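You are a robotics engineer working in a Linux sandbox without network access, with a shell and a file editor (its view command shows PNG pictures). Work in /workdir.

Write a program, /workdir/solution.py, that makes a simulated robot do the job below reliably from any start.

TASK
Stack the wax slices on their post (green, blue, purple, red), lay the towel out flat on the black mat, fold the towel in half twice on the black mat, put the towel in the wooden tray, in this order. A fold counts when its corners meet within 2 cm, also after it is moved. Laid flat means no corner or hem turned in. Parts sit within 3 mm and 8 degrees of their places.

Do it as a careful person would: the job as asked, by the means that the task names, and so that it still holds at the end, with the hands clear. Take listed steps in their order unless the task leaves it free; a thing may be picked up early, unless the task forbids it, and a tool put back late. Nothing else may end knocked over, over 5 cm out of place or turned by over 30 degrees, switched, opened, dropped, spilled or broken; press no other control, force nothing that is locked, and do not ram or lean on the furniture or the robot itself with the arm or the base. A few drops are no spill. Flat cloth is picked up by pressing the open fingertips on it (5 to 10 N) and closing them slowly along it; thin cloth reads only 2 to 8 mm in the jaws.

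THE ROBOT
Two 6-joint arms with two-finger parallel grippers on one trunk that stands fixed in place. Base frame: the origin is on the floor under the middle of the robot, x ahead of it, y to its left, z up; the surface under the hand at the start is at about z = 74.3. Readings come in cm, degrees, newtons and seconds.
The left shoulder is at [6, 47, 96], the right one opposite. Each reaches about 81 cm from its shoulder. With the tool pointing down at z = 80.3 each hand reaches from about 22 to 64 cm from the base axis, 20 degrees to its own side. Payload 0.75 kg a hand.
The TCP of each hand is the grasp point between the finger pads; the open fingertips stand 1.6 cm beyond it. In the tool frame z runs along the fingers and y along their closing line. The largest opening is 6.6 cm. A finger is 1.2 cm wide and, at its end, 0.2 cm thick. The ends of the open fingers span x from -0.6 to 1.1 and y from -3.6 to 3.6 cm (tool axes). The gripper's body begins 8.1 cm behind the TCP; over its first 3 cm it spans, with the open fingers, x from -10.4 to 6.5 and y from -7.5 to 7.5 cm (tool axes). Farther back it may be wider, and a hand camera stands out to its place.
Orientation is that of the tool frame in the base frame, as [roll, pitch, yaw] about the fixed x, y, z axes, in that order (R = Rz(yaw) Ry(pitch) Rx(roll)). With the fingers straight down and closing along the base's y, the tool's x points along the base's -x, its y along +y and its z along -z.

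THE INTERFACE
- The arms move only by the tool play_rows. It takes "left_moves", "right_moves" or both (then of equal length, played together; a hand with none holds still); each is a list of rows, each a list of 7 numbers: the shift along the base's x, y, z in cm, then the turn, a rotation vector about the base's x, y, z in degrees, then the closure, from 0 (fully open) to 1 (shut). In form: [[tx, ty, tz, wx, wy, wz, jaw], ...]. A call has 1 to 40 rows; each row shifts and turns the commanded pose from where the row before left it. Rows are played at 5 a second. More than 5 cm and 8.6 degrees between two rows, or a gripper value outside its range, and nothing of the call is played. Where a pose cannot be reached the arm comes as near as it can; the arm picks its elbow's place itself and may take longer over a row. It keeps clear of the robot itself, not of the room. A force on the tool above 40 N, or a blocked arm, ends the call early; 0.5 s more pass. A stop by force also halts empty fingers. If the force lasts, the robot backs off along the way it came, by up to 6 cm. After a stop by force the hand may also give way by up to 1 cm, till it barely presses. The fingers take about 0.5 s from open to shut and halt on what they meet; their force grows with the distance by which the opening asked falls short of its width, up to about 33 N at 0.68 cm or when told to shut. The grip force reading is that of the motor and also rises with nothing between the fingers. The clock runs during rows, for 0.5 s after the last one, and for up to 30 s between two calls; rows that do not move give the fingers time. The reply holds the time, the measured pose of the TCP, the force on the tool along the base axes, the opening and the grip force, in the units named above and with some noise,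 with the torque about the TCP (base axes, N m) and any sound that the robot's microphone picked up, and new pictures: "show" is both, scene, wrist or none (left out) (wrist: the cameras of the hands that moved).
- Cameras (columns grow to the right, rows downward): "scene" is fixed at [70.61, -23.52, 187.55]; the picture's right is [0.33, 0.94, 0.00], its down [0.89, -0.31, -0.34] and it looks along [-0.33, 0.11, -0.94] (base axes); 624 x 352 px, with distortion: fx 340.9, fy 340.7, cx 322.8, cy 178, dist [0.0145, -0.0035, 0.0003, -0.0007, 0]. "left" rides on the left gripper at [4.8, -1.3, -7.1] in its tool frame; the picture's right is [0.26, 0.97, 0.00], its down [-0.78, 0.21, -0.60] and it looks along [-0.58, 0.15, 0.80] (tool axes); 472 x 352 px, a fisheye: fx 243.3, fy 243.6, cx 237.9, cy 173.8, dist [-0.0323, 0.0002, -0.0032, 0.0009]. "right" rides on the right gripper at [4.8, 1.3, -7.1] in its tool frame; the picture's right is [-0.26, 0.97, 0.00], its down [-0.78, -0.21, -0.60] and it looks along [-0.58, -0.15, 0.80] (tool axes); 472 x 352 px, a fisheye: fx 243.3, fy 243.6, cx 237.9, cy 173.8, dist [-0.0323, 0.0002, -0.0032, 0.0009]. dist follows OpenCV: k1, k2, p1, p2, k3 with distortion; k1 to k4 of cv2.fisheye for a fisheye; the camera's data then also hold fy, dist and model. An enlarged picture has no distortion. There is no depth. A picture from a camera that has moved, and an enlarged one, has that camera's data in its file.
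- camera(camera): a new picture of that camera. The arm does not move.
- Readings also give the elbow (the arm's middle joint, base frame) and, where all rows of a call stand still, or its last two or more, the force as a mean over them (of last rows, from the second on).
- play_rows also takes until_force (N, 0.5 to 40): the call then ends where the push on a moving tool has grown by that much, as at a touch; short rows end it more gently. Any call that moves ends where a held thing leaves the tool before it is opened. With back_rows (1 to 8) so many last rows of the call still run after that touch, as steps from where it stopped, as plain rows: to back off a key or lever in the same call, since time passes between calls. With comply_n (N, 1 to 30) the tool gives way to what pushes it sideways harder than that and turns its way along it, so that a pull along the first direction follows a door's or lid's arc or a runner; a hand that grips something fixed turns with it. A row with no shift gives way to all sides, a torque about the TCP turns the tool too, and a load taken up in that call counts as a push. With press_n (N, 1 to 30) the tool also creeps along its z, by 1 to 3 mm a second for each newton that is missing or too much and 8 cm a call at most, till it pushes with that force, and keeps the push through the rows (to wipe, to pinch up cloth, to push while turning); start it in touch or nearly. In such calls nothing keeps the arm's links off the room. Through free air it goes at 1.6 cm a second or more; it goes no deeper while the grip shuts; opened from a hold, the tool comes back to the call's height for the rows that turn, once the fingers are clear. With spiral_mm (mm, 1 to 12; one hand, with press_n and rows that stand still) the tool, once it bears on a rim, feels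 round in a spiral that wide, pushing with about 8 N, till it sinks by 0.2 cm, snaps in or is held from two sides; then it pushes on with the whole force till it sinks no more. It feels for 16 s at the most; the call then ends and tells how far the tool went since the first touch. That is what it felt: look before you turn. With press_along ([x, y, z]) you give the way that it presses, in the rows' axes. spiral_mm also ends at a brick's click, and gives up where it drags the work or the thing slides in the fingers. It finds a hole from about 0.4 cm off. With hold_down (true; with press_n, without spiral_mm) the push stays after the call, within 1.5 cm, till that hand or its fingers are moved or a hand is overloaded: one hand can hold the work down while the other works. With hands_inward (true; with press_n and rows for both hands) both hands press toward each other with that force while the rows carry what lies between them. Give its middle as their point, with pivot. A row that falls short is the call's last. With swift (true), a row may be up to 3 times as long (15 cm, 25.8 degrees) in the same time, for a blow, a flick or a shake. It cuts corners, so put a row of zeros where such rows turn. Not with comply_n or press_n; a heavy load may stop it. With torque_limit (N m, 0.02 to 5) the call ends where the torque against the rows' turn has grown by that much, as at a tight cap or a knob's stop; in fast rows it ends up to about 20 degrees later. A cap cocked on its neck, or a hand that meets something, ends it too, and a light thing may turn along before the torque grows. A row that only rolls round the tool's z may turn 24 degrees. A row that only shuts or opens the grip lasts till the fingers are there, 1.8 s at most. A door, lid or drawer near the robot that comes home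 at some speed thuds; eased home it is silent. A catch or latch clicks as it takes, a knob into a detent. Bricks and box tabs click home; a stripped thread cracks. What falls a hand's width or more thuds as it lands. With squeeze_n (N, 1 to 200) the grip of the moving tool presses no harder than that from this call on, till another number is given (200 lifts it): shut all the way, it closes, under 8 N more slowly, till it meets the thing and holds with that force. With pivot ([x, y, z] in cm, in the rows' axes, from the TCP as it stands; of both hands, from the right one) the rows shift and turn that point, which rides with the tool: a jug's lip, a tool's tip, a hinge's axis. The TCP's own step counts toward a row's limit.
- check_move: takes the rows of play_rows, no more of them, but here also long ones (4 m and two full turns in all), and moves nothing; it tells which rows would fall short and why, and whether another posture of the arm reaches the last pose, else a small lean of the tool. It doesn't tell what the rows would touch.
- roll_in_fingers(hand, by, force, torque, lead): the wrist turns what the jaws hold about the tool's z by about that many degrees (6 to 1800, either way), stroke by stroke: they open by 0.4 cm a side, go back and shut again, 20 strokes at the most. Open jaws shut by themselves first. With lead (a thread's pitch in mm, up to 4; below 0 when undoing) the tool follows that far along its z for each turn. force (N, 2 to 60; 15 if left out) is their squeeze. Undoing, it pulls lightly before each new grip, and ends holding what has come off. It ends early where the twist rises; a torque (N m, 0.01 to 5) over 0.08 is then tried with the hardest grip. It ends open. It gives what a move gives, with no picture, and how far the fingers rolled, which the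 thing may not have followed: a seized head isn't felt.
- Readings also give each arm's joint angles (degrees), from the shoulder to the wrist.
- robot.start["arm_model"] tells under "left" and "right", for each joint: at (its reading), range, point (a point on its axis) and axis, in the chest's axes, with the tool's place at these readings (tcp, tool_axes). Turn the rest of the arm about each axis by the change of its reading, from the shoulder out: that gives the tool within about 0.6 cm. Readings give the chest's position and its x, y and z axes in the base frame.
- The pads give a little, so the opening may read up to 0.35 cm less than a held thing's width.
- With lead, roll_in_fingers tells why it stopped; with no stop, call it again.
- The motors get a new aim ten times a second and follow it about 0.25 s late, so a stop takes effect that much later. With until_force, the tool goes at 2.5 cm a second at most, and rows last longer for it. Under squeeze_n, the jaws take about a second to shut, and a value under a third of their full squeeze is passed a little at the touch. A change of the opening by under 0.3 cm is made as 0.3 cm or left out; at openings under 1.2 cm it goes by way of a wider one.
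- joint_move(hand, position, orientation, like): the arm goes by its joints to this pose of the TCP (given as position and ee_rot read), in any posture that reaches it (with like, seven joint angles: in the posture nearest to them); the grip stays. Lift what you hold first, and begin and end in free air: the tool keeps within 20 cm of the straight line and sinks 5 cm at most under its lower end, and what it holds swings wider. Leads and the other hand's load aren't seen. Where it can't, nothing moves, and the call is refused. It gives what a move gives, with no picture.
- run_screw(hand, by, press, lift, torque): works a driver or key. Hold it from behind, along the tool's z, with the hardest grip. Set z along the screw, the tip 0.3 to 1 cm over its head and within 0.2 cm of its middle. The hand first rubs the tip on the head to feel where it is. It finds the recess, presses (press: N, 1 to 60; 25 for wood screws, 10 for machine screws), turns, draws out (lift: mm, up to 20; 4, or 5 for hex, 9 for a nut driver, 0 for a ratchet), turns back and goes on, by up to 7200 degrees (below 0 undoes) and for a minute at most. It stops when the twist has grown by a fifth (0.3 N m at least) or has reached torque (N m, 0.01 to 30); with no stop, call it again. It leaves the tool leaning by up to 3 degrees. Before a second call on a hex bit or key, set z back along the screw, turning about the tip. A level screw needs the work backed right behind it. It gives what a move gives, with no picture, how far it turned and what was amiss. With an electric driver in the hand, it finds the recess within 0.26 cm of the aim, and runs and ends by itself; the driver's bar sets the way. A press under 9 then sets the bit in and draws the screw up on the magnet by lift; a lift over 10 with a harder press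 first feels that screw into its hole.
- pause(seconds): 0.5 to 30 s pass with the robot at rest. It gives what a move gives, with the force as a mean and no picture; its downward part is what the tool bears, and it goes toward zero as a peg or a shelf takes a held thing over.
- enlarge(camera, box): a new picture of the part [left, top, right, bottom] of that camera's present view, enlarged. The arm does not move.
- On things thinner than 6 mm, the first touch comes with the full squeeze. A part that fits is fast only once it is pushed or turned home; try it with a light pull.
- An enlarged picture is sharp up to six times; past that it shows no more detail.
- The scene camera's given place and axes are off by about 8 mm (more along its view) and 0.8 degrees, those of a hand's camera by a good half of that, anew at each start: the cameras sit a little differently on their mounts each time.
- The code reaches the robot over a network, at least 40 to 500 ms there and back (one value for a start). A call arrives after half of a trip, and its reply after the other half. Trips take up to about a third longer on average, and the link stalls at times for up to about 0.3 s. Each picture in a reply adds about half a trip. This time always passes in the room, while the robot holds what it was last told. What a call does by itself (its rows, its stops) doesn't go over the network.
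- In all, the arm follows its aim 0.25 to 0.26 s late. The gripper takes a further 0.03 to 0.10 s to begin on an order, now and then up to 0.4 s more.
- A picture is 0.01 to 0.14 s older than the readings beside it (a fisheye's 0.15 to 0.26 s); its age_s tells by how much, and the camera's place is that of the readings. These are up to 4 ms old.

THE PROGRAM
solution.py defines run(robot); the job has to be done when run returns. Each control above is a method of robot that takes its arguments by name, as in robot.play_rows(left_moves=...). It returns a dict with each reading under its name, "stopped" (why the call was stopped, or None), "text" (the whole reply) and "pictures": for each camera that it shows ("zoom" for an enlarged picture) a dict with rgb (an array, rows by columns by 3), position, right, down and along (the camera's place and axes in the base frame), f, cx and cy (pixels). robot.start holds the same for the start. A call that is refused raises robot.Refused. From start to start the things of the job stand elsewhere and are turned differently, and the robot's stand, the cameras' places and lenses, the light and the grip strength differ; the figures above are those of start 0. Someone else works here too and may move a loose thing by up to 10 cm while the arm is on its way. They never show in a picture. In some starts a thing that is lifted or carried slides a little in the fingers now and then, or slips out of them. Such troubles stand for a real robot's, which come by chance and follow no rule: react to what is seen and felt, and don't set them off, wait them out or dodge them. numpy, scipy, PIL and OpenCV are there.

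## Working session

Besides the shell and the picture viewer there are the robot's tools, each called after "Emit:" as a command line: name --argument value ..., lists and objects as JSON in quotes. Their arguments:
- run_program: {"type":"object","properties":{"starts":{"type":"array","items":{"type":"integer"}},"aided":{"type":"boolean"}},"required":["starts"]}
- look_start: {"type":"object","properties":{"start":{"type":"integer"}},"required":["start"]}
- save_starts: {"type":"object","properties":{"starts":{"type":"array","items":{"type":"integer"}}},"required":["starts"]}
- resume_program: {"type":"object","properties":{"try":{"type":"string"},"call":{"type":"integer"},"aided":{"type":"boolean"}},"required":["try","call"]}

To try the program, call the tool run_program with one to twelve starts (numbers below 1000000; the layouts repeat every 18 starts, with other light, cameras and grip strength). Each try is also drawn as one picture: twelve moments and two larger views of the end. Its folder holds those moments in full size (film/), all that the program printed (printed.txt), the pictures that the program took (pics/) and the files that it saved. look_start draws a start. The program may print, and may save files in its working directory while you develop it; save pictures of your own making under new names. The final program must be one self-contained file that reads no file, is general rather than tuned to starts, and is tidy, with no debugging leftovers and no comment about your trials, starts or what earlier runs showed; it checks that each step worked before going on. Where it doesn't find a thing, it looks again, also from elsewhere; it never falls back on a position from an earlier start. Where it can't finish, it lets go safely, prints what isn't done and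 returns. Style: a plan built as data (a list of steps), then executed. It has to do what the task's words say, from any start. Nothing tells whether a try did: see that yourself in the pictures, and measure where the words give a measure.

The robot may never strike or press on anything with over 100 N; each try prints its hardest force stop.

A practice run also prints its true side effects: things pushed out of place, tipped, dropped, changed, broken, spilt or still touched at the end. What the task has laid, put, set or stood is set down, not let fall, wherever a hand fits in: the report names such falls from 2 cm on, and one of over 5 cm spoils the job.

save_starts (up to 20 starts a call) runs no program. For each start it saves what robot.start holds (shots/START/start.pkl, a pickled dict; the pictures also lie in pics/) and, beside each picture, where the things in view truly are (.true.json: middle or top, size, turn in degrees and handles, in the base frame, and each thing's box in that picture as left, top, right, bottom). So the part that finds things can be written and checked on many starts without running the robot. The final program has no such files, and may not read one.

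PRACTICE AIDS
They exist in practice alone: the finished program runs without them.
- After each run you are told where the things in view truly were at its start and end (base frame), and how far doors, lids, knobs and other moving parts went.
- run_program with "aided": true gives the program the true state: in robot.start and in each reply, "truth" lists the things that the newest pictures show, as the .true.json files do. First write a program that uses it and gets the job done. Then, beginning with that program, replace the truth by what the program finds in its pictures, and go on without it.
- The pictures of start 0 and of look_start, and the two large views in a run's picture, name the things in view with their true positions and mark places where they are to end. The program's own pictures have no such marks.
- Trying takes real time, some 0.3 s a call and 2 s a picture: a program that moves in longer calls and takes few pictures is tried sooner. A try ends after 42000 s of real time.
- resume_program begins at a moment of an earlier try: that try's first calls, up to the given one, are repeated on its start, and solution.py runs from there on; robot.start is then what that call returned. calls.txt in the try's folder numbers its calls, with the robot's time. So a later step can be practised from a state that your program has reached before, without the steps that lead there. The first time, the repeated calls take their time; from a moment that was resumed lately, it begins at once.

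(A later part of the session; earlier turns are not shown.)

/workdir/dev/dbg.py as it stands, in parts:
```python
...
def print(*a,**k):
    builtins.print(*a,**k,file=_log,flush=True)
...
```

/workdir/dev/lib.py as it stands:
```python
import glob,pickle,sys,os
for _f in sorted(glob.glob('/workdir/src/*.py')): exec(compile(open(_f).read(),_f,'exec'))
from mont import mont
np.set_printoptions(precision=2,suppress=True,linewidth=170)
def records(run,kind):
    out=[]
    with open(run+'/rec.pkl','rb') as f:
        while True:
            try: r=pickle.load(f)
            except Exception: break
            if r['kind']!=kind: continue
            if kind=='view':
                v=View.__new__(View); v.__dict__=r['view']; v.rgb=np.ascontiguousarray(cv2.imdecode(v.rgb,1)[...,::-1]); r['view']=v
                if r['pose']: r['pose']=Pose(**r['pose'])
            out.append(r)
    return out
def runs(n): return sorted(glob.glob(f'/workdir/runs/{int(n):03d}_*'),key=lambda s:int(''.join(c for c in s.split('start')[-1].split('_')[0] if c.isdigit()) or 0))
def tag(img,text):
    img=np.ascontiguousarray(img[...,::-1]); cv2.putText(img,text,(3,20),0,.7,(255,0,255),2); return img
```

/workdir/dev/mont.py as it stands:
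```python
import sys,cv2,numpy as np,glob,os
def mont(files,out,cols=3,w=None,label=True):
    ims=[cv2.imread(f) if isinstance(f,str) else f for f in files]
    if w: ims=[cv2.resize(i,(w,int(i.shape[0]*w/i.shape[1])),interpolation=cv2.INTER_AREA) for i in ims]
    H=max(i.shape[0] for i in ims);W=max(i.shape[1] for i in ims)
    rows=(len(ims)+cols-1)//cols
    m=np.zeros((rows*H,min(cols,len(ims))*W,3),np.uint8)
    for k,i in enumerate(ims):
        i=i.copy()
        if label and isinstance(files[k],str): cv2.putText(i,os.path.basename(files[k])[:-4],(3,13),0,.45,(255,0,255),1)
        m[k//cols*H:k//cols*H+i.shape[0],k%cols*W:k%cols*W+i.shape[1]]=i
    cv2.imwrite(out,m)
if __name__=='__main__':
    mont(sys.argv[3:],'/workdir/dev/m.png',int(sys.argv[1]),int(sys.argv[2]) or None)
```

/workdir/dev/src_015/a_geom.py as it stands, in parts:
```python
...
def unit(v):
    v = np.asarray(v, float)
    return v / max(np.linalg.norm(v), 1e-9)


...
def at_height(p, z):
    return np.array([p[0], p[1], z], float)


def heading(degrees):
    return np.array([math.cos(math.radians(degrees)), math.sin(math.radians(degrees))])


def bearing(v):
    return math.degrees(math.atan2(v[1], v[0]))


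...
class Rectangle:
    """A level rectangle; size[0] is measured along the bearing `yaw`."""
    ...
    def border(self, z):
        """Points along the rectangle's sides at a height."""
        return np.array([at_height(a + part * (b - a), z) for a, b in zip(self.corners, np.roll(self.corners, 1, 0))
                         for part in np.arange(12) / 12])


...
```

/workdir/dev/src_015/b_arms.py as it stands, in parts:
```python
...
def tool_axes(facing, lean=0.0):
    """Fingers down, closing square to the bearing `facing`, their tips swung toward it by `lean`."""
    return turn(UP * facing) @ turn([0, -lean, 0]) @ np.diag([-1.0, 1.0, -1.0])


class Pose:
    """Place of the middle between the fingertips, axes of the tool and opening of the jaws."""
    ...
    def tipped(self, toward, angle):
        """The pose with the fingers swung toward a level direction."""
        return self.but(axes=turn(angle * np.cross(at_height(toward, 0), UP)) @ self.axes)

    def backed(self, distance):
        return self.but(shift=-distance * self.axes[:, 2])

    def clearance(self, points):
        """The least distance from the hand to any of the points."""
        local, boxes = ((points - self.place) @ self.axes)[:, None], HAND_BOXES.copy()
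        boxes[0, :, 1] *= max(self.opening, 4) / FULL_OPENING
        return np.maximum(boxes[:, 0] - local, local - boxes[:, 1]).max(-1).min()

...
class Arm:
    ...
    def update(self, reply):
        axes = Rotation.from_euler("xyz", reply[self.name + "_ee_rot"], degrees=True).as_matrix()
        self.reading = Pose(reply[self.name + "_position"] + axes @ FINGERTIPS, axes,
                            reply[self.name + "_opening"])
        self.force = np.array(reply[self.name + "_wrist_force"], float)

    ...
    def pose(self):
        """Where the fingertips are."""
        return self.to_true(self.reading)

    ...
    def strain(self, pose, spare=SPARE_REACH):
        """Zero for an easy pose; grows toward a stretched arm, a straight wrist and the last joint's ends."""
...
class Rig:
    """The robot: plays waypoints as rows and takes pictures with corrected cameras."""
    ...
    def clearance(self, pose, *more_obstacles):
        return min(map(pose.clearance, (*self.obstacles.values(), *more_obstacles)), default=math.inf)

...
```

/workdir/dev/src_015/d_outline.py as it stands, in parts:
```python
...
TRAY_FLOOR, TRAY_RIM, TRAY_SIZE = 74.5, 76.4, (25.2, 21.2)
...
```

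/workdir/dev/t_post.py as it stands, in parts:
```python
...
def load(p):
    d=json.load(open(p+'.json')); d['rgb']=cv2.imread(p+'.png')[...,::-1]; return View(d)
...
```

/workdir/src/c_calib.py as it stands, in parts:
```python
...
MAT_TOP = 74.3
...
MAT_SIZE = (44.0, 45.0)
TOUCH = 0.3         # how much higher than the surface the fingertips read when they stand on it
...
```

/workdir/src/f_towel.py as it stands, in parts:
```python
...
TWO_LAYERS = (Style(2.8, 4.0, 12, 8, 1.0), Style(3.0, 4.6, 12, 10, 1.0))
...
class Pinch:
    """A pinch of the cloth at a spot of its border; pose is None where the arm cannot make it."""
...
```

```bash
cd /workdir && cat src/b_arms.py; grep -h "^TRAY" runs/016_start3[012]/log.txt runs/016_start41/log.txt; grep -E "^(TRAY|INTRAY)" runs/016_start35/log.txt
```

```text
# ---------------------------------------------------------------- arms

FULL_OPENING = 6.6
FINGERTIPS = np.array([0.3, 0.0, 1.6])      # the middle between the fingertips, in the tool frame
HAND_BOXES = np.array([[[-1.2, -3.5, -4.0], [1.2, 3.5, 0.0]],          # from FINGERTIPS, in the tool frame
                       [[-2.8, -5.5, -9.7], [2.8, 5.5, -4.0]],
                       [[-10.7, -7.5, -15.0], [6.5, 7.5, -8.7]]])
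MAX_ROWS = 40
SPARE_REACH = 1.5


def tool_axes(facing, lean=0.0):
    """Fingers down, closing square to the bearing `facing`, their tips swung toward it by `lean`."""
    return turn(UP * facing) @ turn([0, -lean, 0]) @ np.diag([-1.0, 1.0, -1.0])


class Pose:
    """Place of the middle between the fingertips, axes of the tool and opening of the jaws."""

    def __init__(self, place, axes, opening):
        self.place, self.axes, self.opening = np.array(place, float), axes, opening

    @property
    def tcp(self):
        return self.place - self.axes @ FINGERTIPS

    @property
    def facing(self):
        return bearing(self.axes[:, 1]) - 90

    def but(self, place=None, axes=None, opening=None, shift=(0, 0, 0)):
        return Pose((self.place if place is None else np.array(place, float)) + shift,
                    self.axes if axes is None else axes,
                    self.opening if opening is None else opening)

    def moved(self, change):
        return self.but(shift=change[:3], axes=turn(change[3:]) @ self.axes)

    def tipped(self, toward, angle):
        """The pose with the fingers swung toward a level direction."""
        return self.but(axes=turn(angle * np.cross(at_height(toward, 0), UP)) @ self.axes)

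    def backed(self, distance):
        return self.but(shift=-distance * self.axes[:, 2])

    def clearance(self, points):
        """The least distance from the hand to any of the points."""
        local, boxes = ((points - self.place) @ self.axes)[:, None], HAND_BOXES.copy()
        boxes[0, :, 1] *= max(self.opening, 4) / FULL_OPENING
        return np.maximum(boxes[:, 0] - local, local - boxes[:, 1]).max(-1).min()

    def change_from(self, other):
        return np.r_[self.place - other.place, turn_vector(self.axes @ other.axes.T)]


class Arm:
    """One arm: its build, the errors of its readings, and what it was last told."""

    def __init__(self, name, start):
        self.name, self.side = name, 1 if name == "left" else -1
        model = start["arm_model"][name]
        points = np.array(model["point"], float)
        self.shoulder = points[1] + start["chest position"]
        self.upper, self.fore = length(points[3] - points[1]), length(points[5] - points[3])
        self.tool = length(model["tcp"] - points[5])
        self.joint_errors, self.camera_error = np.zeros(6), np.zeros(3)
        self.update(start)
        camera = View(start["pictures"][name])
        self.camera_place = (camera.position - self.reading.place) @ self.reading.axes
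        self.camera_axes = self.reading.axes.T @ camera.axes
        self.command = self.reading.but(opening=FULL_OPENING)

    def update(self, reply):
        axes = Rotation.from_euler("xyz", reply[self.name + "_ee_rot"], degrees=True).as_matrix()
        self.reading = Pose(reply[self.name + "_position"] + axes @ FINGERTIPS, axes,
                            reply[self.name + "_opening"])
        self.force = np.array(reply[self.name + "_wrist_force"], float)

    @property
    def pose(self):
        """Where the fingertips are."""
        return self.to_true(self.reading)

    @property
    def aim(self):
        """Where the fingertips were told to be."""
        return self.to_true(self.command)

    def take_up_lag(self):
        """Counts further moves from where the hand has really got to."""
        self.command = self.reading.but(opening=self.command.opening)

    def to_true(self, pose):
        return pose.moved(self.jacobian(pose) @ self.joint_errors)

    def to_reading(self, pose):
        guess = pose.moved(-self.jacobian(pose) @ self.joint_errors)
        return pose.moved(-self.jacobian(guess) @ self.joint_errors)

    def outward(self, place):
        """Bearing from the shoulder to a place."""
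        return bearing(np.asarray(place[:2]) - self.shoulder[:2])

    def swing(self, pose):
        """How far the hand is turned about the vertical against the arm."""
        return wrap(pose.facing - self.outward(pose.place))

    def wrist(self, pose):
        return pose.tcp - self.tool * pose.axes[:, 2]

    def elbow(self, wrist):
        reach = wrist - self.shoulder
        spread = (self.upper ** 2 + reach @ reach - self.fore ** 2) / (2 * self.upper * length(reach))
        rise = math.asin(unit(reach)[2]) + math.acos(min(spread, 1))
        return self.shoulder + self.upper * (math.cos(rise) * unit(at_height(reach, 0)) + math.sin(rise) * UP)

    def spare_reach(self, pose):
        """How much farther from the shoulder the wrist could go at its height."""
        reach = self.wrist(pose) - self.shoulder
        lowest = math.radians(10)
        if reach[2] > (self.upper + self.fore) * math.sin(lowest):
            limit = math.sqrt(max((self.upper + self.fore) ** 2 - reach[2] ** 2, 0))
        else:
            drop = self.upper * math.sin(lowest) - reach[2]
            limit = self.upper * math.cos(lowest) + math.sqrt(max(self.fore ** 2 - drop ** 2, 0))
        return limit - length(reach[:2])

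    def strain(self, pose, spare=SPARE_REACH):
        """Zero for an easy pose; grows toward a stretched arm, a straight wrist and the last joint's ends."""
        pose = pose.moved(-self.jacobian(pose) @ self.joint_errors)
        wrist, (_, closing, along) = self.wrist(pose), pose.axes.T
        forearm = unit(wrist - self.elbow(wrist))
        hinge = np.cross(forearm, along)
        bend = bearing([forearm @ along, length(hinge)])
        droop = math.degrees(math.asin(np.clip(hinge @ unit(np.cross(UP, forearm)), -1, 1)))
        roll = self.swing(pose) + wrap(bearing([hinge @ closing, np.cross(closing, hinge) @ along]) - self.swing(pose))
        return (max(spare - self.spare_reach(pose), 0) + max(17 - bend, 4 - droop, 0) / 4
                + max(abs(roll) - 160, abs(self.swing(pose)) - 160, 0) / 8)

    def reaching(self, place, opening, facing=None, lean=0.0, most=90.0, spare=2.5):
        """The pose at a place whose lean is the nearest to `lean` that the arm takes with ease."""
        facing = self.outward(place) if facing is None else facing
        leans = sorted(np.arange(0, max(most, lean) + 1, 2.0), key=lambda angle: abs(angle - lean))
        return self.easiest((Pose(place, tool_axes(facing, angle), opening) for angle in leans), spare)

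    def within_reach(self, pose, spare):
        """The pose, tipped from or toward the shoulder as far as it takes to reach it."""
        out = heading(self.outward(pose.place))
        return self.easiest((pose.tipped(out, angle) for angle in sorted(range(-40, 41, 2), key=abs)), spare)

    def easiest(self, poses, spare):
        """The first of the poses that is no strain, else the one that is the least."""
        strains = {}
        for pose in poses:
            strains[pose] = self.strain(pose, spare)
            if strains[pose] == 0:
                break
        return min(strains, key=strains.get)

    def viewing(self, point, distance, swing=0.0, lean=0):
        """A pose in which the hand's camera has a point at that distance in the free part of its picture."""
        sight = self.camera_place + distance * unit([-0.22, 0, 1])
        turns = (tool_axes(self.outward(point) + swing, angle)
                 for angle in sorted(range(0, 70, 2), key=lambda angle: abs(angle - lean)))
        return self.easiest((Pose(point - axes @ sight, axes, FULL_OPENING) for axes in turns), 3.0)

    def jacobian(self, pose):
        """Shift (cm) and turn (degrees) of the fingertips for one degree of each joint."""
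        wrist = self.wrist(pose)
        elbow = self.elbow(wrist)
        across, forearm, along = unit(np.cross(UP, wrist - self.shoulder)), unit(wrist - elbow), pose.axes[:, 2]
        axes = np.array([UP, across, across, forearm, unit(np.cross(forearm, along) + 0.05 * across), along])
        points = np.array([self.shoulder, self.shoulder, elbow, wrist, wrist, wrist])
        return np.vstack([np.radians(np.cross(axes, pose.place - points)).T, axes.T])

    def reading_at(self, view):
        """The reading of the fingertips that belongs to an uncorrected picture of the hand's camera."""
        axes = view.axes @ self.camera_axes.T
        return Pose(view.position - axes @ self.camera_place, axes, self.reading.opening)

    def camera_at(self, view, pose):
        """A picture with its camera put where it is when the fingertips have the given pose."""
        view = copy.copy(view)
        view.position = pose.place + pose.axes @ (self.camera_place + self.camera_error)
        view.axes = pose.axes @ self.camera_axes
        return view


class Leg:
    """A straight move between two poses that turns the wrist the way its range allows."""

    def __init__(self, arm, start, end):
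        self.start, self.end = start, end
        self.spin = UP * (arm.swing(end) - arm.swing(start) + arm.outward(end.place) - arm.outward(start.place))
        self.tip = turn_vector(turn(-self.spin) @ end.axes @ start.axes.T)

    def rows(self, step, spin):
        return max(math.ceil(max(length(self.end.place - self.start.place) / step,
                                 length(self.spin + self.tip) / spin) - 0.01), 1)

    def at(self, part):
        return self.end.but(shift=(part - 1) * (self.end.place - self.start.place),
                            axes=turn(part * self.spin) @ turn(part * self.tip) @ self.start.axes)


def cut_into_rows(paths, step, spin, spare):
    """The arms' paths, brought within reach, in steps of at most so many centimetres and degrees."""
    tracks = {arm: [arm.aim] for arm in paths}
    for goals in zip(*paths.values()):
        legs = [Leg(arm, tracks[arm][-1], arm.within_reach(goal, spare)) for arm, goal in zip(paths, goals)]
        count = max(leg.rows(step, spin) for leg in legs)
        for track, leg in zip(tracks.values(), legs):
            track += [leg.at(row / count) for row in range(1, count + 1)]
    return {arm: track[1:] for arm, track in tracks.items()}


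def fell_short(reply):
    """The number of the row at which a move ended out of reach, or 0."""
    found = re.search(r"out of reach.*?row (\d+)", reply["text"])
    return int(found[1]) if found else 0


class Rig:
    """The robot: plays waypoints as rows and takes pictures with corrected cameras."""

    def __init__(self, robot):
        self.robot = robot
        self.arms = self.left, self.right = Arm("left", robot.start), Arm("right", robot.start)
        self.lenses = {name: View(picture) for name, picture in robot.start["pictures"].items()}
        self.scene_error = np.zeros(6)
        self.mat = self.post = self.tub_rim = self.tray = self.towel = None
        self.obstacles = {}

    def follow(self, paths, step=4.0, spin=7.5, **options):
        """Moves arms through equally long lists of poses; returns why it stopped early, or None."""
        spare = SPARE_REACH
        paths = cut_into_rows(paths, step, spin, spare)
        while any(paths.values()):
            paths = cut_into_rows(paths, 4.7, 8.0, spare)
            reply = self.play({arm: [arm.to_reading(pose) for pose in path[:MAX_ROWS]]
                               for arm, path in paths.items()}, **options)
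            short_row = fell_short(reply)
            spare += 1.5 * bool(short_row)
            if reply["stopped"] or spare > 5:
                return reply["stopped"] or "out of reach"
            paths = {arm: path[short_row:] or path[-1:] if short_row else path[MAX_ROWS:]
                     for arm, path in paths.items()}
        return None

    def other(self, arm):
        return self.arms[arm is self.left]

    def clearance(self, pose, *more_obstacles):
        return min(map(pose.clearance, (*self.obstacles.values(), *more_obstacles)), default=math.inf)

    def easiest(self, arm, poses, *more_obstacles):
        """The first of the poses that is no strain and has room, else the one that comes nearest to that."""
        flaws = {}
        for pose in poses:
            room = min(self.clearance(pose.backed(distance), *more_obstacles) for distance in (0, 5))
            flaws[pose] = arm.strain(pose) + max(1.5 - room, 0)
            if flaws[pose] == 0:
                break
        return min(flaws, key=flaws.get)

    def go(self, arm, *poses, **options):
        return self.follow({arm: poses}, **options)

    def play(self, commands, **options):
        rows = {}
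        for arm, poses in commands.items():
            rows[arm.name + "_moves"] = [
                [*map(float, b.tcp - a.tcp), *map(float, b.change_from(a)[3:]),
                 float(np.clip(1 - b.opening / FULL_OPENING, 0, 1))]
                for a, b in zip([arm.command, *poses], poses)]
        reply = self.robot.play_rows(**rows, **options)
        self.reply = reply
        stopped = reply["stopped"] or fell_short(reply)
        for arm in self.arms:
            arm.update(reply)
        for arm, poses in commands.items():
            arm.command = arm.reading.but(opening=poses[-1].opening) if stopped else poses[-1]
        return reply

    def look(self, arm=None, at=None):
        """A picture of an arm's camera or the scene camera, enlarged round the points `at` if given."""
        name = arm.name if arm else "scene"
        if at is None:
            view = View(self.robot.camera(camera=name)["pictures"][name])
        else:
            lens = self.lenses[name]
            lens = arm.camera_at(lens, arm.pose) if arm else lens.moved(self.scene_error)
            pixels, size = lens.project(np.reshape(at, (-1, 3))), np.array(lens.rgb.shape[1::-1])
            low = np.clip(pixels.min(0), 0, size - 40)
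            box = [*map(int, low), *map(int, np.clip(pixels.max(0), low + 40, size))]
            view = View(self.robot.enlarge(camera=name, box=box)["pictures"]["zoom"])
        if arm is None:
            return view.moved(self.scene_error)
        arm.reading = arm.reading_at(view)
        return arm.camera_at(view, arm.pose)
TRAY [ 50.3  -35.76] [25.2 21.2] -3.0
TRAY [ 50.2  -36.16] [25.2 21.2] -3.0
TRAY [ 50.3  -35.76] [25.2 21.2] -3.0
TRAY [ 42.34 -39.9 ] [25.2 21.2] -25.5
TRAY [ 39.76 -39.18] [25.2 21.2] -7.5
TRAY [ 46.48 -44.22] [25.2 21.2] -15.0
TRAY [ 46.83 -48.82] [25.2 21.2] 12.0
TRAY [ 46.43 -49.82] [25.2 21.2] 12.0
TRAY [ 46.83 -49.12] [25.2 21.2] 12.0
INTRAY? [14.57 12.47] 146 -2.37278873959227 [1.31 1.71]
TRAY [ 46.73 -50.12] [25.2 21.2] 12.0
TRAY [ 47.13 -49.42] [25.2 21.2] 12.0
INTRAY? [15.4  12.09] 123 -1.9357982526341058 [-1.15  2.36]
TRAY [ 46.73 -50.42] [25.2 21.2] 12.0
TRAY [ 47.13 -50.02] [25.2 21.2] 10.5
INTRAY? [14.15 13.02] 131 -1.73375247404112 [-1.14  2.24]
```

```bash
cd /workdir/dev && cat dbg.py | head -90; cat mkresume.py
```

```text
import time, builtins, pickle
np.set_printoptions(precision=2, suppress=True, linewidth=200)
_log=open('log.txt','w'); _t0=time.time(); _rec=open('rec.pkl','wb'); _n=[0]; TRUTH={}
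def print(*a,**k):
    builtins.print(*a,**k,file=_log,flush=True)
class Spy:
    def __init__(s,robot): s._r=robot; s.start=robot.start; s.Refused=robot.Refused; s.calls=0; s.note(robot.start)
    def note(s,r):
        rings=[o for o in r.get('truth') or [] if 'slice' in o['name']]
        if rings: TRUTH['rings']=rings
        for o in r.get('truth') or []: TRUTH[o['name']]=o
    def __getattr__(s,name):
        def call(**k):
            r=getattr(s._r,name)(**k); s.calls+=1; s.note(r); return r
        return call
_play=Rig.play
def play(self,commands,**o):
    before={a.name:(a.command.__dict__,a.reading.__dict__) for a in commands}
    s=_play(self,commands,**o); r=self.reply
    extra=[l for l in r['text'].split('\n') if not l.startswith(('left_','right_','chest','time_s','left joints','right joints','stops so far'))]
    for a,p in commands.items():
        print(f"  #{self.robot.calls} t={r['time_s']} rt={time.time()-_t0:.0f} {a.name[0]} n={len(p)} at {a.pose.place} f={a.pose.facing:.0f} l={math.degrees(math.acos(min(1,-a.pose.axes[2,2]))):.0f} err {a.reading.change_from(p[-1])} F {a.force} op {a.reading.opening} gf {r[a.name+'_gripper_force']}",o or '',extra or '')
        pickle.dump(dict(kind='move',arm=a.name,before=before[a.name],cmds=[q.__dict__ for q in p],read=a.reading.__dict__,opts=o,stopped=s['stopped'],force=a.force,q=r[a.name+'_joint angles']),_rec)
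    save_state(self)
    return s
_st=open('state.pkl','wb')
def save_state(rig):
    if not _st.tell():
        s=dict(rig.robot.start); s['pictures']={k:dict(p,rgb=np.zeros(np.shape(p['rgb']),np.uint8)) for k,p in s['pictures'].items()}; pickle.dump(s,_st)
    m=getattr(rig,'mat',None)
    pickle.dump(dict(call=rig.robot.calls,scene_error=rig.scene_error,mat=m and (m.middle,m.yaw),extra=getattr(rig,'extra',None),
        arms={a.name:dict(joint_errors=a.joint_errors,camera_error=a.camera_error,command=a.command.__dict__) for a in rig.arms}),_st); _st.flush()
Rig.play=play
_look=Rig.look
def look(self,arm=None,at=None):
    v=_look(self,arm,at); _n[0]+=1
    d=dict(v.__dict__); d['rgb']=cv2.imencode('.png',v.rgb[...,::-1])[1]
    t=TRUTH.get('towel',{})
    print(f"  #{self.robot.calls} view {_n[0]}",arm.name if arm else 'scene',t.get('own_corners',''),t.get('lies_open',''),t.get('top_z',''))
    import inspect
    pickle.dump(dict(kind='view',n=_n[0],arm=arm and arm.name,view=d,pose=arm and arm.pose.__dict__,truth=copy.deepcopy(TRUTH),by=[f.function for f in inspect.stack(0)[1:4]]),_rec); _rec.flush()
    return v
Rig.look=look
# mkresume.py RUN CALL -> dev/resume.py
from lib import *
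import re,base64,zlib
run,call=sys.argv[1],int(sys.argv[2]); run='/workdir/runs/'+run
if os.path.exists(run+'/state.pkl'):
    with open(run+'/state.pkl','rb') as f:
        start=pickle.load(f); state=None
        while True:
            try: s=pickle.load(f)
            except Exception: break
            if s['call']<=call: state=s
else:
    start=pickle.load(open(f"/workdir/shots/{run.split('start')[-1]}/start.pkl",'rb'))
    for p in start['pictures'].values(): p['rgb']=np.zeros_like(p['rgb'])
    log=open(run+'/log.txt').read(); M=records(run,'move'); calls=[int(c) for c in re.findall(r'#(\d+) t=',log)]
    num=lambda s:np.array([float(x) for x in re.findall(r'-?\d+\.\d*',s)])
    ce=[np.median(num(b).reshape(-1,3),0) for b in re.findall(r'camera errors (\[\[.*?\]\])',log,re.S)]
    m=num(re.search(r'^mat .*',log,re.M)[0])
    state=dict(scene_error=m[5:11],mat=(m[2:4],m[4]),arms={})
    for i,a in enumerate(('left','right')):
        r=[r for r,c in zip(M,calls) if c<=call and r['arm']==a][-1]
        state['arms'][a]=dict(joint_errors=m[11+6*i:17+6*i],camera_error=ce[i],command=r['cmds'][-1])
def plain(o):
    if isinstance(o,np.ndarray): return ('nd',o.shape) if o.size>5000 else ('na',o.tolist())
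    if isinstance(o,dict): return {k:plain(v) for k,v in o.items()}
    if isinstance(o,(list,tuple)): return [plain(v) for v in o]
    return o.item() if isinstance(o,np.generic) else o
start.pop('truth',None)
open('/workdir/dev/resume.py','w').write(f'''
_START={plain(start)!r}
_STATE={plain(state)!r}
def _un(o):
    if isinstance(o,tuple): return np.zeros(o[1],np.uint8) if o[0]=='nd' else np.array(o[1])
    if isinstance(o,dict): return {{k:_un(v) for k,v in o.items()}}
    return [_un(v) for v in o] if isinstance(o,list) else o
def resumed(robot):
    now=robot.start; robot=Spy(robot); robot.start=_un(_START); robot.calls={call}; rig=Rig(robot); s=_un(_STATE)
    rig.scene_error=s['scene_error']
    for a in rig.arms:
        a.__dict__.update(s['arms'][a.name]); a.command=Pose(**a.command); a.update(now)
    rig.mat=Rectangle(s['mat'][0],MAT_SIZE,s['mat'][1]); rig.extra=s.get('extra')
    return rig
''')
```

```bash
cd /workdir/dev && cat >> lib.py <<'E'
def rig_of(run):
    import types,re
    with open(run+'/state.pkl','rb') as f:
        start=pickle.load(f)
        while True:
            try: s=pickle.load(f)
            except Exception: break
    rig=Rig(types.SimpleNamespace(start=start)); rig.scene_error=s['scene_error']
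    for a in rig.arms: a.__dict__.update(s['arms'][a.name]); a.command=Pose(**a.command)
    rig.mat=Rectangle(s['mat'][0],MAT_SIZE,s['mat'][1])
    m=re.search(r'^TRAY .*',open(run+'/log.txt').read(),re.M)
    if m:
        n=nums(m[0]); rig.tray=Rectangle(n[:2],n[2:4],n[4]); rig.obstacles['tray']=rig.tray.border(TRAY_RIM)
    return rig
def nums(s):
    import re
    return np.array([float(x) for x in re.findall(r'-?\d+\.\d*',s)])
E
cat > t_p2.py <<'E'
from lib import *
for s,spot,way in ((30,(37,-19.5),(0,1)),(31,(33.6,-20),(0.02,1)),(32,(34.3,-21),(.07,1)),(41,(37.3,-26),(.03,1)),(33,(33,-20),(.05,1))):
    rig=rig_of(f'/workdir/runs/016_start{s}'); arm=rig.right; spot=np.array(spot); way=unit(np.array(way,float))
    p=Pinch(rig,arm,spot,way,0,TWO_LAYERS,False); print(s,p.pose and p.pose.place)
    st=TWO_LAYERS[0]; half=st.opening/2*heading(st.tilt); place=at_height(spot+st.bite*way-half[0]*way,MAT_TOP+TOUCH+half[1])
    for lean in (-20,-10,0,10,20):
        q=Pose(place,tool_axes(bearing(way)-90,lean),4).tipped(way,12); print('  ',lean,arm.strain(q,2.5),[round(rig.clearance(q.backed(d)),1) for d in (0,4,8)])
E
python3 -W ignore t_p2.py
```

```text
30 None
   -20 0.0 [np.float64(0.4), np.float64(3.3), np.float64(3.7)]
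   -10 0.0 [np.float64(0.9), np.float64(3.3), np.float64(4.5)]
   0 0.0 [np.float64(1.4), np.float64(3.3), np.float64(5.1)]
   10 0.0 [np.float64(1.7), np.float64(3.3), np.float64(5.3)]
   20 1.3415052078876482 [np.float64(1.7), np.float64(3.3), np.float64(5.6)]
31 None
   -20 0.0 [np.float64(0.6), np.float64(3.2), np.float64(4.1)]
   -10 0.0 [np.float64(0.6), np.float64(3.2), np.float64(4.6)]
   0 0.0 [np.float64(1.3), np.float64(3.2), np.float64(5.1)]
   10 0.0 [np.float64(1.4), np.float64(3.2), np.float64(5.4)]
   20 1.5092892548314785 [np.float64(1.7), np.float64(3.2), np.float64(5.7)]
32 None
   -20 0.0 [np.float64(1.1), np.float64(3.1), np.float64(5.1)]
   -10 0.0 [np.float64(1.6), np.float64(3.9), np.float64(5.1)]
   0 0.0 [np.float64(1.4), np.float64(4.7), np.float64(5.1)]
   10 0.09452837335717312 [np.float64(1.4), np.float64(3.9), np.float64(4.7)]
   20 1.6406137302417085 [np.float64(1.3), np.float64(3.1), np.float64(4.7)]
41 None
   -20 0.0 [np.float64(0.6), np.float64(3.0), np.float64(4.1)]
   -10 0.0 [np.float64(0.7), np.float64(3.0), np.float64(4.5)]
   0 0.0 [np.float64(1.3), np.float64(3.0), np.float64(5.1)]
   10 0.0 [np.float64(1.3), np.float64(3.0), np.float64(5.1)]
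   20 2.526015045279634 [np.float64(1.3), np.float64(3.0), np.float64(5.1)]
33 [ 33.04 -19.16  75.02]
   -20 0.0 [np.float64(2.5), np.float64(3.9), np.float64(5.3)]
   -10 0.0 [np.float64(2.8), np.float64(5.7), np.float64(6.6)]
   0 0.0 [np.float64(4.7), np.float64(5.7), np.float64(8.0)]
   10 0.0 [np.float64(5.4), np.float64(5.7), np.float64(8.5)]
   20 1.1852827320425652 [np.float64(6.0), np.float64(6.4), np.float64(9.1)]
```

```bash
cd /workdir/dev && cat > t_tr.py <<'E'
from lib import *
import re,ast
def cycles(batch):
    out=[]
    for r in runs(batch):
        s=r.split('start')[-1]; var=None; c=None; step=None
        for l in open(r+'/log.txt'):
            l=l.strip()
            if l.startswith('VARIANT'): var=l.split()[1:]
            elif l.startswith('LAID'): c=dict(s=s,run=r,var=var,laid=nums(l)[:12].reshape(4,3)); out.append(c)
            elif l.startswith('STEP'): step='f1' if 'once' in l else 'f2' if 'again' in l else 'tr' if 'in the tray' in l else None
            elif c is None or step is None: continue
            elif l.startswith('TRACK'): n=nums(l); c[step,l.split()[1]]=n[:12].reshape(4,3); c[step,l.split()[1],'h']=n[12:].reshape(-1,3)
            elif l.startswith('GOAL'): c[step,'goal']=nums(l).reshape(-1,3)
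            elif l.startswith('HOLD'): c[step,'hold',l.split()[2]]=nums(l); c[step,'att',l.split()[2]]=int(l.split()[1])
            elif l.startswith('TARGET'): c.setdefault((step,'target'),[]).append(nums(l))
            elif l.startswith('#') and ' view ' in l: last=nums(l)[:12].reshape(-1,3); lastn=int(l.split()[2])
            elif l.startswith('DID') : ok='True' in l
            elif l.startswith('CHECK') and ok and (step,'end') not in c: c[step,'end']=last; c[step,'n']=lastn
    return out
if __name__=='__main__':
    C=[c for c in cycles(16) if ('f1','end') in c]
    for side,(t,b),i in (('left',(1,0),0),('right',(2,3),1)):
        print(side,'  goal-A | hand-goal | down-hand | open-down | up-open | end-up || A moved | result')
        for c in sorted(C,key=lambda c:c['var'][0]):
            A=c['laid'][b]; g=c['f1','goal'][i]; h=c['f1','down','h'][i]; d,o,u,e=(c['f1',k][t] for k in('down','open','up','end'))
            f=lambda v,n=2:' '.join('%4.1f'%x for x in v[:n])
            print(c['s'],'%-6s'%c['var'][0],c['f1','att',side],f(g-A),'|',f(h-g,3),'|',f(d-h,3),'|',f(o-d),'|',f(u-o),'|',f(e-u),'||',f(c['f1','end'][b]-A),'|',f(e-c['f1','end'][b],3),'  hold',f(c['f1','hold',side],5))
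E
python3 -W ignore t_tr.py
```

```text
left   goal-A | hand-goal | down-hand | open-down | up-open | end-up || A moved | result
30 narrow 0  2.8 -1.7 | -0.2  0.1  0.1 |  0.0  0.1 -0.3 |  0.2 -0.4 | -1.4  2.2 | -0.3 -0.3 ||  1.4  0.4 | -0.3 -0.3 -0.6   hold -2.0 -2.1 -0.7 -0.7  0.2
33 narrow 0  2.7 -1.8 | -0.2  0.1  0.0 | -0.3  0.1 -0.2 | -0.6  1.1 | -0.1  0.1 | -0.7  0.4 ||  1.5 -0.4 | -0.7  0.4 -0.6   hold -2.0 -1.9 -0.7 -0.7  0.2
36 narrow 0  2.6 -1.5 | -0.3 -0.3  0.3 | -0.1 -0.4 -0.5 |  0.4 -0.4 | -0.9  2.5 | -0.6  0.1 ||  1.7 -0.1 | -0.6  0.1 -0.8   hold -1.9 -1.8 -0.7 -0.7  0.2
37 narrow 0  2.8 -2.2 |  0.1  0.1  0.6 | -0.9  0.9  1.1 |  0.3  1.4 |  0.0  0.0 |  0.0  0.0 ||  0.8  0.3 |  1.5 -0.1  0.7   hold -1.6 -2.3 -0.6 -0.8  0.2
39 narrow 0  2.7 -1.5 |  0.1 -0.2  0.7 | -0.7  0.3  1.1 |  0.6  1.3 |  0.0  0.0 |  0.0  0.0 ||  1.0  0.3 |  1.7 -0.3  0.6   hold -1.9 -2.3 -0.7 -0.7  0.3
40 narrow 0  3.2 -0.7 |  0.3 -0.2  1.0 | -0.6 -0.4 -0.3 |  0.5 -0.8 | -3.5  1.7 |  1.1  0.8 || -0.1 -0.4 |  1.1  0.8 -0.5   hold -1.8 -2.2 -0.6 -0.8  0.2
40 narrow 0  1.8 -1.1 |  0.2 -0.2  0.9 | -1.0  0.1  1.0 | -0.7  1.1 | -1.8  1.0 |  0.0  0.0 ||  0.6  0.4 | -2.0  0.5  0.0   hold -2.1 -1.6 -0.7 -0.7  0.3
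32 pin    0  2.8 -1.8 | -0.4  0.1 -0.2 | -1.2  0.1  1.4 | -1.4  0.6 | -0.1 -0.4 |  0.0  0.0 ||  0.5 -1.2 | -0.7 -0.1  0.5   hold -2.5 -1.8 -0.7 -0.7  0.2
33 pin    0  2.7 -2.0 | -0.1  0.1  0.1 | -1.2  0.1  1.3 | -1.8  0.7 |  0.1 -0.1 |  0.0  0.0 || -0.4 -1.5 |  0.1  0.4  0.5   hold -2.1 -2.1 -0.7 -0.7  0.3
34 pin    0  3.1 -2.1 | -0.0 -0.1  0.5 | -0.3  0.3 -0.1 | -0.7  2.0 |  0.0  0.0 | -1.4 -0.8 ||  2.1  0.0 | -1.4 -0.8 -0.9   hold -1.9 -2.2 -0.7 -0.7  0.2
35 pin    0  1.8 -2.1 |  0.1 -0.2  0.8 | -0.9  0.1 -0.1 | -0.4  1.6 |  0.0  0.0 |  0.0  0.0 ||  0.2  0.4 |  0.4 -1.1  0.6   hold -1.6 -2.2 -0.7 -0.8  0.2
35 pin    0  2.8 -1.9 |  0.1 -0.3  0.8 | -0.9  0.8  1.0 | -1.7  1.4 | -0.4 -0.7 |  0.0  0.0 || -1.0 -1.9 |  0.8  1.2  0.1   hold -2.0 -2.2 -0.7 -0.7  0.3
35 pin    0  2.3 -2.3 | -0.2  0.0  0.6 | -0.0  0.6 -0.5 | -1.3  2.3 | -0.8  1.0 | -1.6  0.4 ||  0.0  1.6 | -1.6  0.4 -0.7   hold -1.8 -2.2 -0.6 -0.8  0.2
36 pin    0  2.2 -0.7 | -0.1  0.1  0.5 | -0.3 -0.3 -0.0 | -0.6  0.1 | -0.1 -0.1 | -0.7 -35.9 ||  1.1 -34.6 | -0.7 -2.2 -1.3   hold -1.9 -1.6 -0.8 -0.6  0.3
37 pin    0  2.5 -2.9 |  0.2 -0.0  0.3 | -0.3  1.4  0.3 | -0.9  1.5 | -0.2 -0.1 | -0.2 -34.1 ||  0.5 -36.4 |  0.6  2.2  1.5   hold -1.9 -2.2 -0.6 -0.8  0.2
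38 pin    0  2.3 -2.6 | -0.1 -0.0  0.4 | -1.0  1.4  1.4 | -1.9  0.9 | -0.1 -0.6 |  0.5 -36.9 || -1.7 -34.8 |  1.3 -3.0  0.0   hold -1.7 -2.2 -0.7 -0.7  0.2
38 pin    0  2.8 -2.7 |  0.2  0.0  0.6 | -0.9  1.1  0.8 | -0.9  2.4 | -0.5  0.2 |  0.0  0.0 || -1.1  1.3 |  1.8 -0.3 -0.1   hold -1.4 -2.5 -0.6 -0.8  0.2
39 pin    0  2.2 -1.3 |  0.1  0.1  0.3 | -1.1 -0.6  0.5 | -0.5  1.0 |  0.0 -0.1 |  1.6 -36.5 ||  2.6 -35.2 | -0.2 -2.3 -0.9   hold -1.8 -1.9 -0.7 -0.7  0.2
40 pin    0  2.5 -1.4 |  0.0  0.0  0.5 | -1.0 -0.0  1.3 | -0.4  1.1 | -0.2 -0.8 |  0.0  0.0 || -0.1 -1.3 |  1.0  0.2  0.5   hold -1.6 -2.6 -0.6 -0.8  0.2
34 still  0  2.3 -2.0 |  0.1 -0.3  1.0 | -0.4  0.1 -0.1 | -0.4  2.0 |  0.0  0.0 | -1.2  0.3 ||  1.6 -0.2 | -1.2  0.3 -0.6   hold -1.6 -2.4 -0.6 -0.8  0.2
41 still  0  2.2 -1.8 |  0.4 -0.2  1.1 | -1.2 -0.4  1.0 | -1.1  1.3 | -0.1 -0.3 |  0.0  0.0 ||  0.0 -1.5 |  0.1  0.2  0.5   hold -2.1 -2.2 -0.7 -0.7  0.3
30 wide   0  1.5 -1.8 | -0.2 -0.1  0.1 | -0.3 -0.0  0.3 | -0.8  1.0 |  0.0  0.0 |  0.0  0.0 ||  0.1 -0.1 |  0.1 -0.8  1.3   hold -1.9 -2.1 -0.7 -0.8  0.3
31 wide   0  3.6 -0.6 | -0.1  0.2 -0.1 | -1.3 -0.4  0.5 | -0.5  1.9 |  0.0  0.0 | -1.3 -33.9 ||  0.3 -35.0 |  0.1  2.2  0.9   hold -1.8 -2.0 -0.7 -0.7  0.2
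33 wide   0  3.0 -2.0 | -0.1  0.1  0.2 | -0.5  0.0  0.0 | -1.1  1.4 |  0.0  0.0 | -0.1  0.6 ||  1.3 -0.5 | -0.1  0.6 -0.6   hold -2.2 -1.8 -0.8 -0.6  0.2
34 wide   0  2.3 -2.2 |  0.2 -0.4  1.0 | -0.4  0.2 -0.1 | -0.3  2.1 |  0.0  0.0 | -1.5  0.1 ||  1.8 -0.2 | -1.5  0.1 -0.6   hold -1.6 -2.3 -0.6 -0.8  0.2
36 wide   0  2.3 -1.0 | -0.2 -0.1  0.3 | -0.3  0.3  0.5 | -0.4  0.9 |  0.0  0.0 |  1.2 -36.0 ||  2.6 -33.7 |  0.0 -2.2 -1.4   hold -1.9 -2.0 -0.7 -0.7  0.3
37 wide   0  3.4 -2.3 |  0.0  0.3  0.0 | -0.9  0.6  0.0 | -1.0  1.3 | -0.1  0.0 |  0.4 -34.2 ||  0.9 -35.7 |  0.9  1.3  0.8   hold -1.9 -2.2 -0.7 -0.8  0.2
38 wide   0  1.9 -2.9 |  0.1  0.1  0.2 | -0.6  1.0  0.3 |  0.0  0.8 |  0.0  0.0 |  0.0  0.0 ||  0.1  0.1 |  1.3 -1.1  0.4   hold -1.9 -2.1 -0.7 -0.7  0.2
39 wide   0  1.8 -1.3 |  0.1  0.2  0.8 | -0.3 -0.3 -0.1 |  1.4  2.5 |  0.0  0.0 | -3.1 -34.7 || -0.2 -35.7 |  0.1  2.0  1.0   hold -1.8 -1.9 -0.7 -0.7  0.2
40 wide   0  2.8 -1.1 | -0.2  0.1  0.2 | -1.2 -0.8  0.2 | -0.3  1.5 |  0.0  0.0 |  0.0  0.0 ||  0.8  0.1 |  0.3 -0.4  0.7   hold -2.0 -2.0 -0.7 -0.7  0.2
right   goal-A | hand-goal | down-hand | open-down | up-open | end-up || A moved | result
30 narrow 0  2.5  3.6 |  0.2 -0.0 -0.0 | -1.0 -0.7  1.4 | -0.6 -0.6 | -1.4  0.0 |  0.9 -2.2 || -0.3  2.3 |  0.9 -2.2 -1.0   hold -2.4  1.7 -0.7  0.7  0.3
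33 narrow 0  3.6  3.1 | -0.1 -0.1  0.0 | -1.6  0.2  1.4 | -0.9 -0.9 | -0.6 -0.7 |  0.4 -1.7 ||  0.4  1.6 |  0.4 -1.7 -0.5   hold -2.8  1.5 -0.8  0.5  0.3
36 narrow 0  3.4  3.1 | -0.1  0.3  0.3 | -1.1 -0.3  1.4 | -1.0 -0.7 | -0.8 -0.6 |  0.4 -2.1 ||  0.3  1.8 |  0.4 -2.1 -0.5   hold -2.6  2.0 -0.7  0.7  0.3
37 narrow 0  2.3  2.9 |  0.0  0.1  0.4 | -0.4  0.4  0.4 | -1.0 -1.0 | -0.2 -0.5 |  0.0  0.0 ||  0.9 -0.3 | -0.2  2.2 -0.2   hold -2.1  1.9 -0.7  0.7  0.2
39 narrow 0  2.7  2.8 | -0.0 -0.1  0.0 | -0.5  0.1  1.0 | -1.0 -0.9 | -0.6 -0.5 |  0.0  0.0 ||  0.5 -0.2 |  0.1  1.6  0.6   hold -1.9  2.1 -0.6  0.8  0.3
40 narrow 0  1.9  3.8 | -0.2  0.1  0.8 |  0.1 -1.6  1.2 | -1.0 -1.0 | -1.4 -1.5 |  0.8  0.0 || -0.6 -0.1 |  0.8  0.0 -0.5   hold -1.7  2.0 -0.6  0.8  0.2
40 narrow 0  3.4  3.3 | -0.1  0.1  0.2 | -1.0 -0.4  0.1 | -0.6 -1.1 | -0.9 -0.8 |  0.0  0.0 ||  0.8 -0.5 |  0.0  1.6  1.0   hold -1.7  2.4 -0.6  0.8  0.3
32 pin    0  2.5  3.3 | -0.1  0.1 -0.0 | -1.8  0.3  0.9 | -2.0 -2.5 | -0.4 -0.3 |  0.0  0.0 || -1.3 -1.0 | -0.5  1.9  0.8   hold -2.0  2.2 -0.7  0.7  0.2
33 pin    0  3.7  2.9 | -0.0 -0.1  0.0 | -1.6  0.1  1.6 | -2.7 -2.0 | -0.6 -0.5 |  0.0  0.0 || -1.1 -1.3 | -0.2  1.7  0.6   hold -2.3  2.0 -0.7  0.7  0.2
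34 pin    0  2.4  2.8 |  0.0  0.0  0.0 | -0.6  0.3  1.5 | -2.2 -1.5 |  0.1  0.1 |  0.6 -2.3 || -0.3  1.7 |  0.6 -2.3 -0.4   hold -2.2  1.9 -0.8  0.7  0.3
35 pin    0  2.3  3.2 | -0.1  0.1  0.1 | -0.9  0.0  1.3 | -2.0 -1.8 | -0.1 -0.3 |  0.0  0.0 ||  0.1  0.0 | -0.9  1.2  0.5   hold -1.8  2.4 -0.6  0.8  0.2
35 pin    0  3.5  2.9 | -0.0  0.1  0.0 | -1.1  0.1  0.7 | -3.0 -2.0 | -0.4 -0.2 |  0.0  0.0 || -1.5 -0.9 |  0.5  1.7  0.3   hold -2.5  2.1 -0.7  0.7  0.3
35 pin    0  3.2  3.1 | -0.1 -0.0 -0.1 | -1.0 -0.1  1.4 | -2.1 -0.6 | -0.3  1.0 |  0.3 -1.1 || -0.3  3.4 |  0.3 -1.1 -0.7   hold -2.7  1.6 -0.8  0.6  0.3
36 pin    0  2.2  3.7 | -0.2  0.0  0.1 | -0.6 -0.7  0.2 | -1.2 -1.6 | -0.1  0.0 | -0.6 33.6 ||  0.2 35.1 | -0.6 -0.1 -0.7   hold -1.9  2.1 -0.6  0.8  0.3
37 pin    0  2.2  3.3 | -0.0  0.0  0.4 |  0.0  0.1  0.2 | -1.6 -1.3 |  0.1 -0.1 |  0.2 34.1 || -0.7 35.7 |  1.6  0.4  0.5   hold -2.0  2.2 -0.7  0.7  0.3
38 pin    0  1.9  3.1 | -0.2 -0.3 -0.2 |  0.6 -0.2  0.3 | -4.5 -1.0 | -0.3 -0.6 |  1.8 32.9 || -1.7 34.9 |  1.0 -1.0  0.0   hold -1.8  2.2 -0.7  0.8  0.2
38 pin    0  2.3  2.9 |  0.2  0.0  0.5 |  0.0  0.5  0.1 | -1.8 -1.0 | -0.2  0.6 |  0.0  0.0 || -0.1  1.3 |  0.6  1.7  0.1   hold -2.2  2.0 -0.8  0.6  0.2
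39 pin    0  2.8  3.8 | -0.2  0.0 -0.1 | -0.3  0.1  0.7 | -1.9 -3.0 | -0.2 -0.2 | -2.9 33.4 || -1.6 34.9 | -1.1 -0.8 -0.7   hold -2.5  1.8 -0.8  0.7  0.2
40 pin    0  2.7  3.8 |  0.1  0.2  0.7 | -0.1 -1.0  0.2 | -1.0  0.2 | -0.6 -2.2 |  0.0  0.0 || -0.4 -1.5 |  1.5  2.5  0.6   hold -2.1  2.0 -0.7  0.8  0.2
34 still  0  1.8  3.0 |  0.0  0.1 -0.0 | -0.5  0.3  1.3 | -2.1 -1.3 |  0.0  0.0 |  1.0 -2.1 || -0.7  2.1 |  1.0 -2.1 -0.2   hold -2.2  2.1 -0.8  0.7  0.3
41 still  0  3.4  4.1 |  0.0 -0.0  0.1 | -1.3 -0.6  0.9 | -2.1 -2.5 | -0.3 -0.2 |  0.0  0.0 || -0.9 -1.4 |  0.6  2.2  0.6   hold -2.2  2.4 -0.7  0.7  0.3
30 wide   0  3.2  3.1 |  0.1 -0.2  0.1 | -1.2  0.1  0.7 | -1.0 -2.2 |  0.0  0.0 |  0.0  0.0 ||  0.9 -0.2 |  0.2  1.0  0.8   hold -2.3  2.0 -0.7  0.7  0.3
31 wide   0  3.1  3.8 | -0.2  0.1  0.0 | -1.1 -0.5  0.5 | -0.9 -1.0 |  0.0  0.0 |  1.3 33.9 ||  1.5 36.3 |  0.7  0.1  0.6   hold -2.2  1.9 -0.7  0.7  0.2
33 wide   0  2.6  3.6 |  0.0 -0.1 -0.0 | -1.2 -0.1  1.0 | -0.9 -1.1 |  0.0  0.0 | -0.3 -1.8 ||  0.5  2.2 | -0.3 -1.8 -0.9   hold -2.2  1.9 -0.7  0.7  0.2
34 wide   0  1.5  2.7 | -0.1  0.2  0.1 | -0.1 -0.0  1.0 | -1.5 -1.0 |  0.0  0.0 |  0.2 -1.8 || -0.1  1.8 |  0.2 -1.8 -0.7   hold -2.3  1.7 -0.8  0.6  0.2
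36 wide   0  2.6  4.1 | -0.0  0.1  0.1 | -0.7 -0.8  0.5 | -1.3 -1.0 |  0.0  0.0 | -1.5 33.7 || -0.7 36.2 | -0.3 -0.1 -0.6   hold -2.5  2.0 -0.8  0.7  0.3
37 wide   0  2.6  3.5 | -0.1 -0.1  0.2 |  0.0 -0.4  1.1 | -0.9 -1.1 |  0.0  0.0 | -0.4 34.2 || -0.2 36.6 |  1.4 -0.6  0.2   hold -2.1  2.4 -0.7  0.7  0.2
38 wide   0  2.9  3.0 | -0.3 -0.2  0.0 |  0.4 -0.0  0.5 | -0.7 -1.2 |  0.0  0.0 |  0.0  0.0 ||  1.3 -0.1 |  0.9  1.7  0.7   hold -2.1  2.1 -0.8  0.7  0.2
39 wide   0  1.7  3.5 | -0.1 -0.1  0.0 | -0.1 -0.3  1.0 | -1.4 -1.1 |  0.0  0.0 |  3.1 34.7 ||  0.2 35.7 |  3.0  1.0  0.6   hold -1.7  2.3 -0.6  0.8  0.3
40 wide   0  3.7  3.6 |  0.0  0.1  0.4 | -0.6 -0.5  0.1 | -2.5 -1.9 |  0.0  0.0 |  0.0  0.0 ||  1.2 -0.2 | -0.6  1.4  0.6   hold -1.8  2.3 -0.7  0.8  0.3
```

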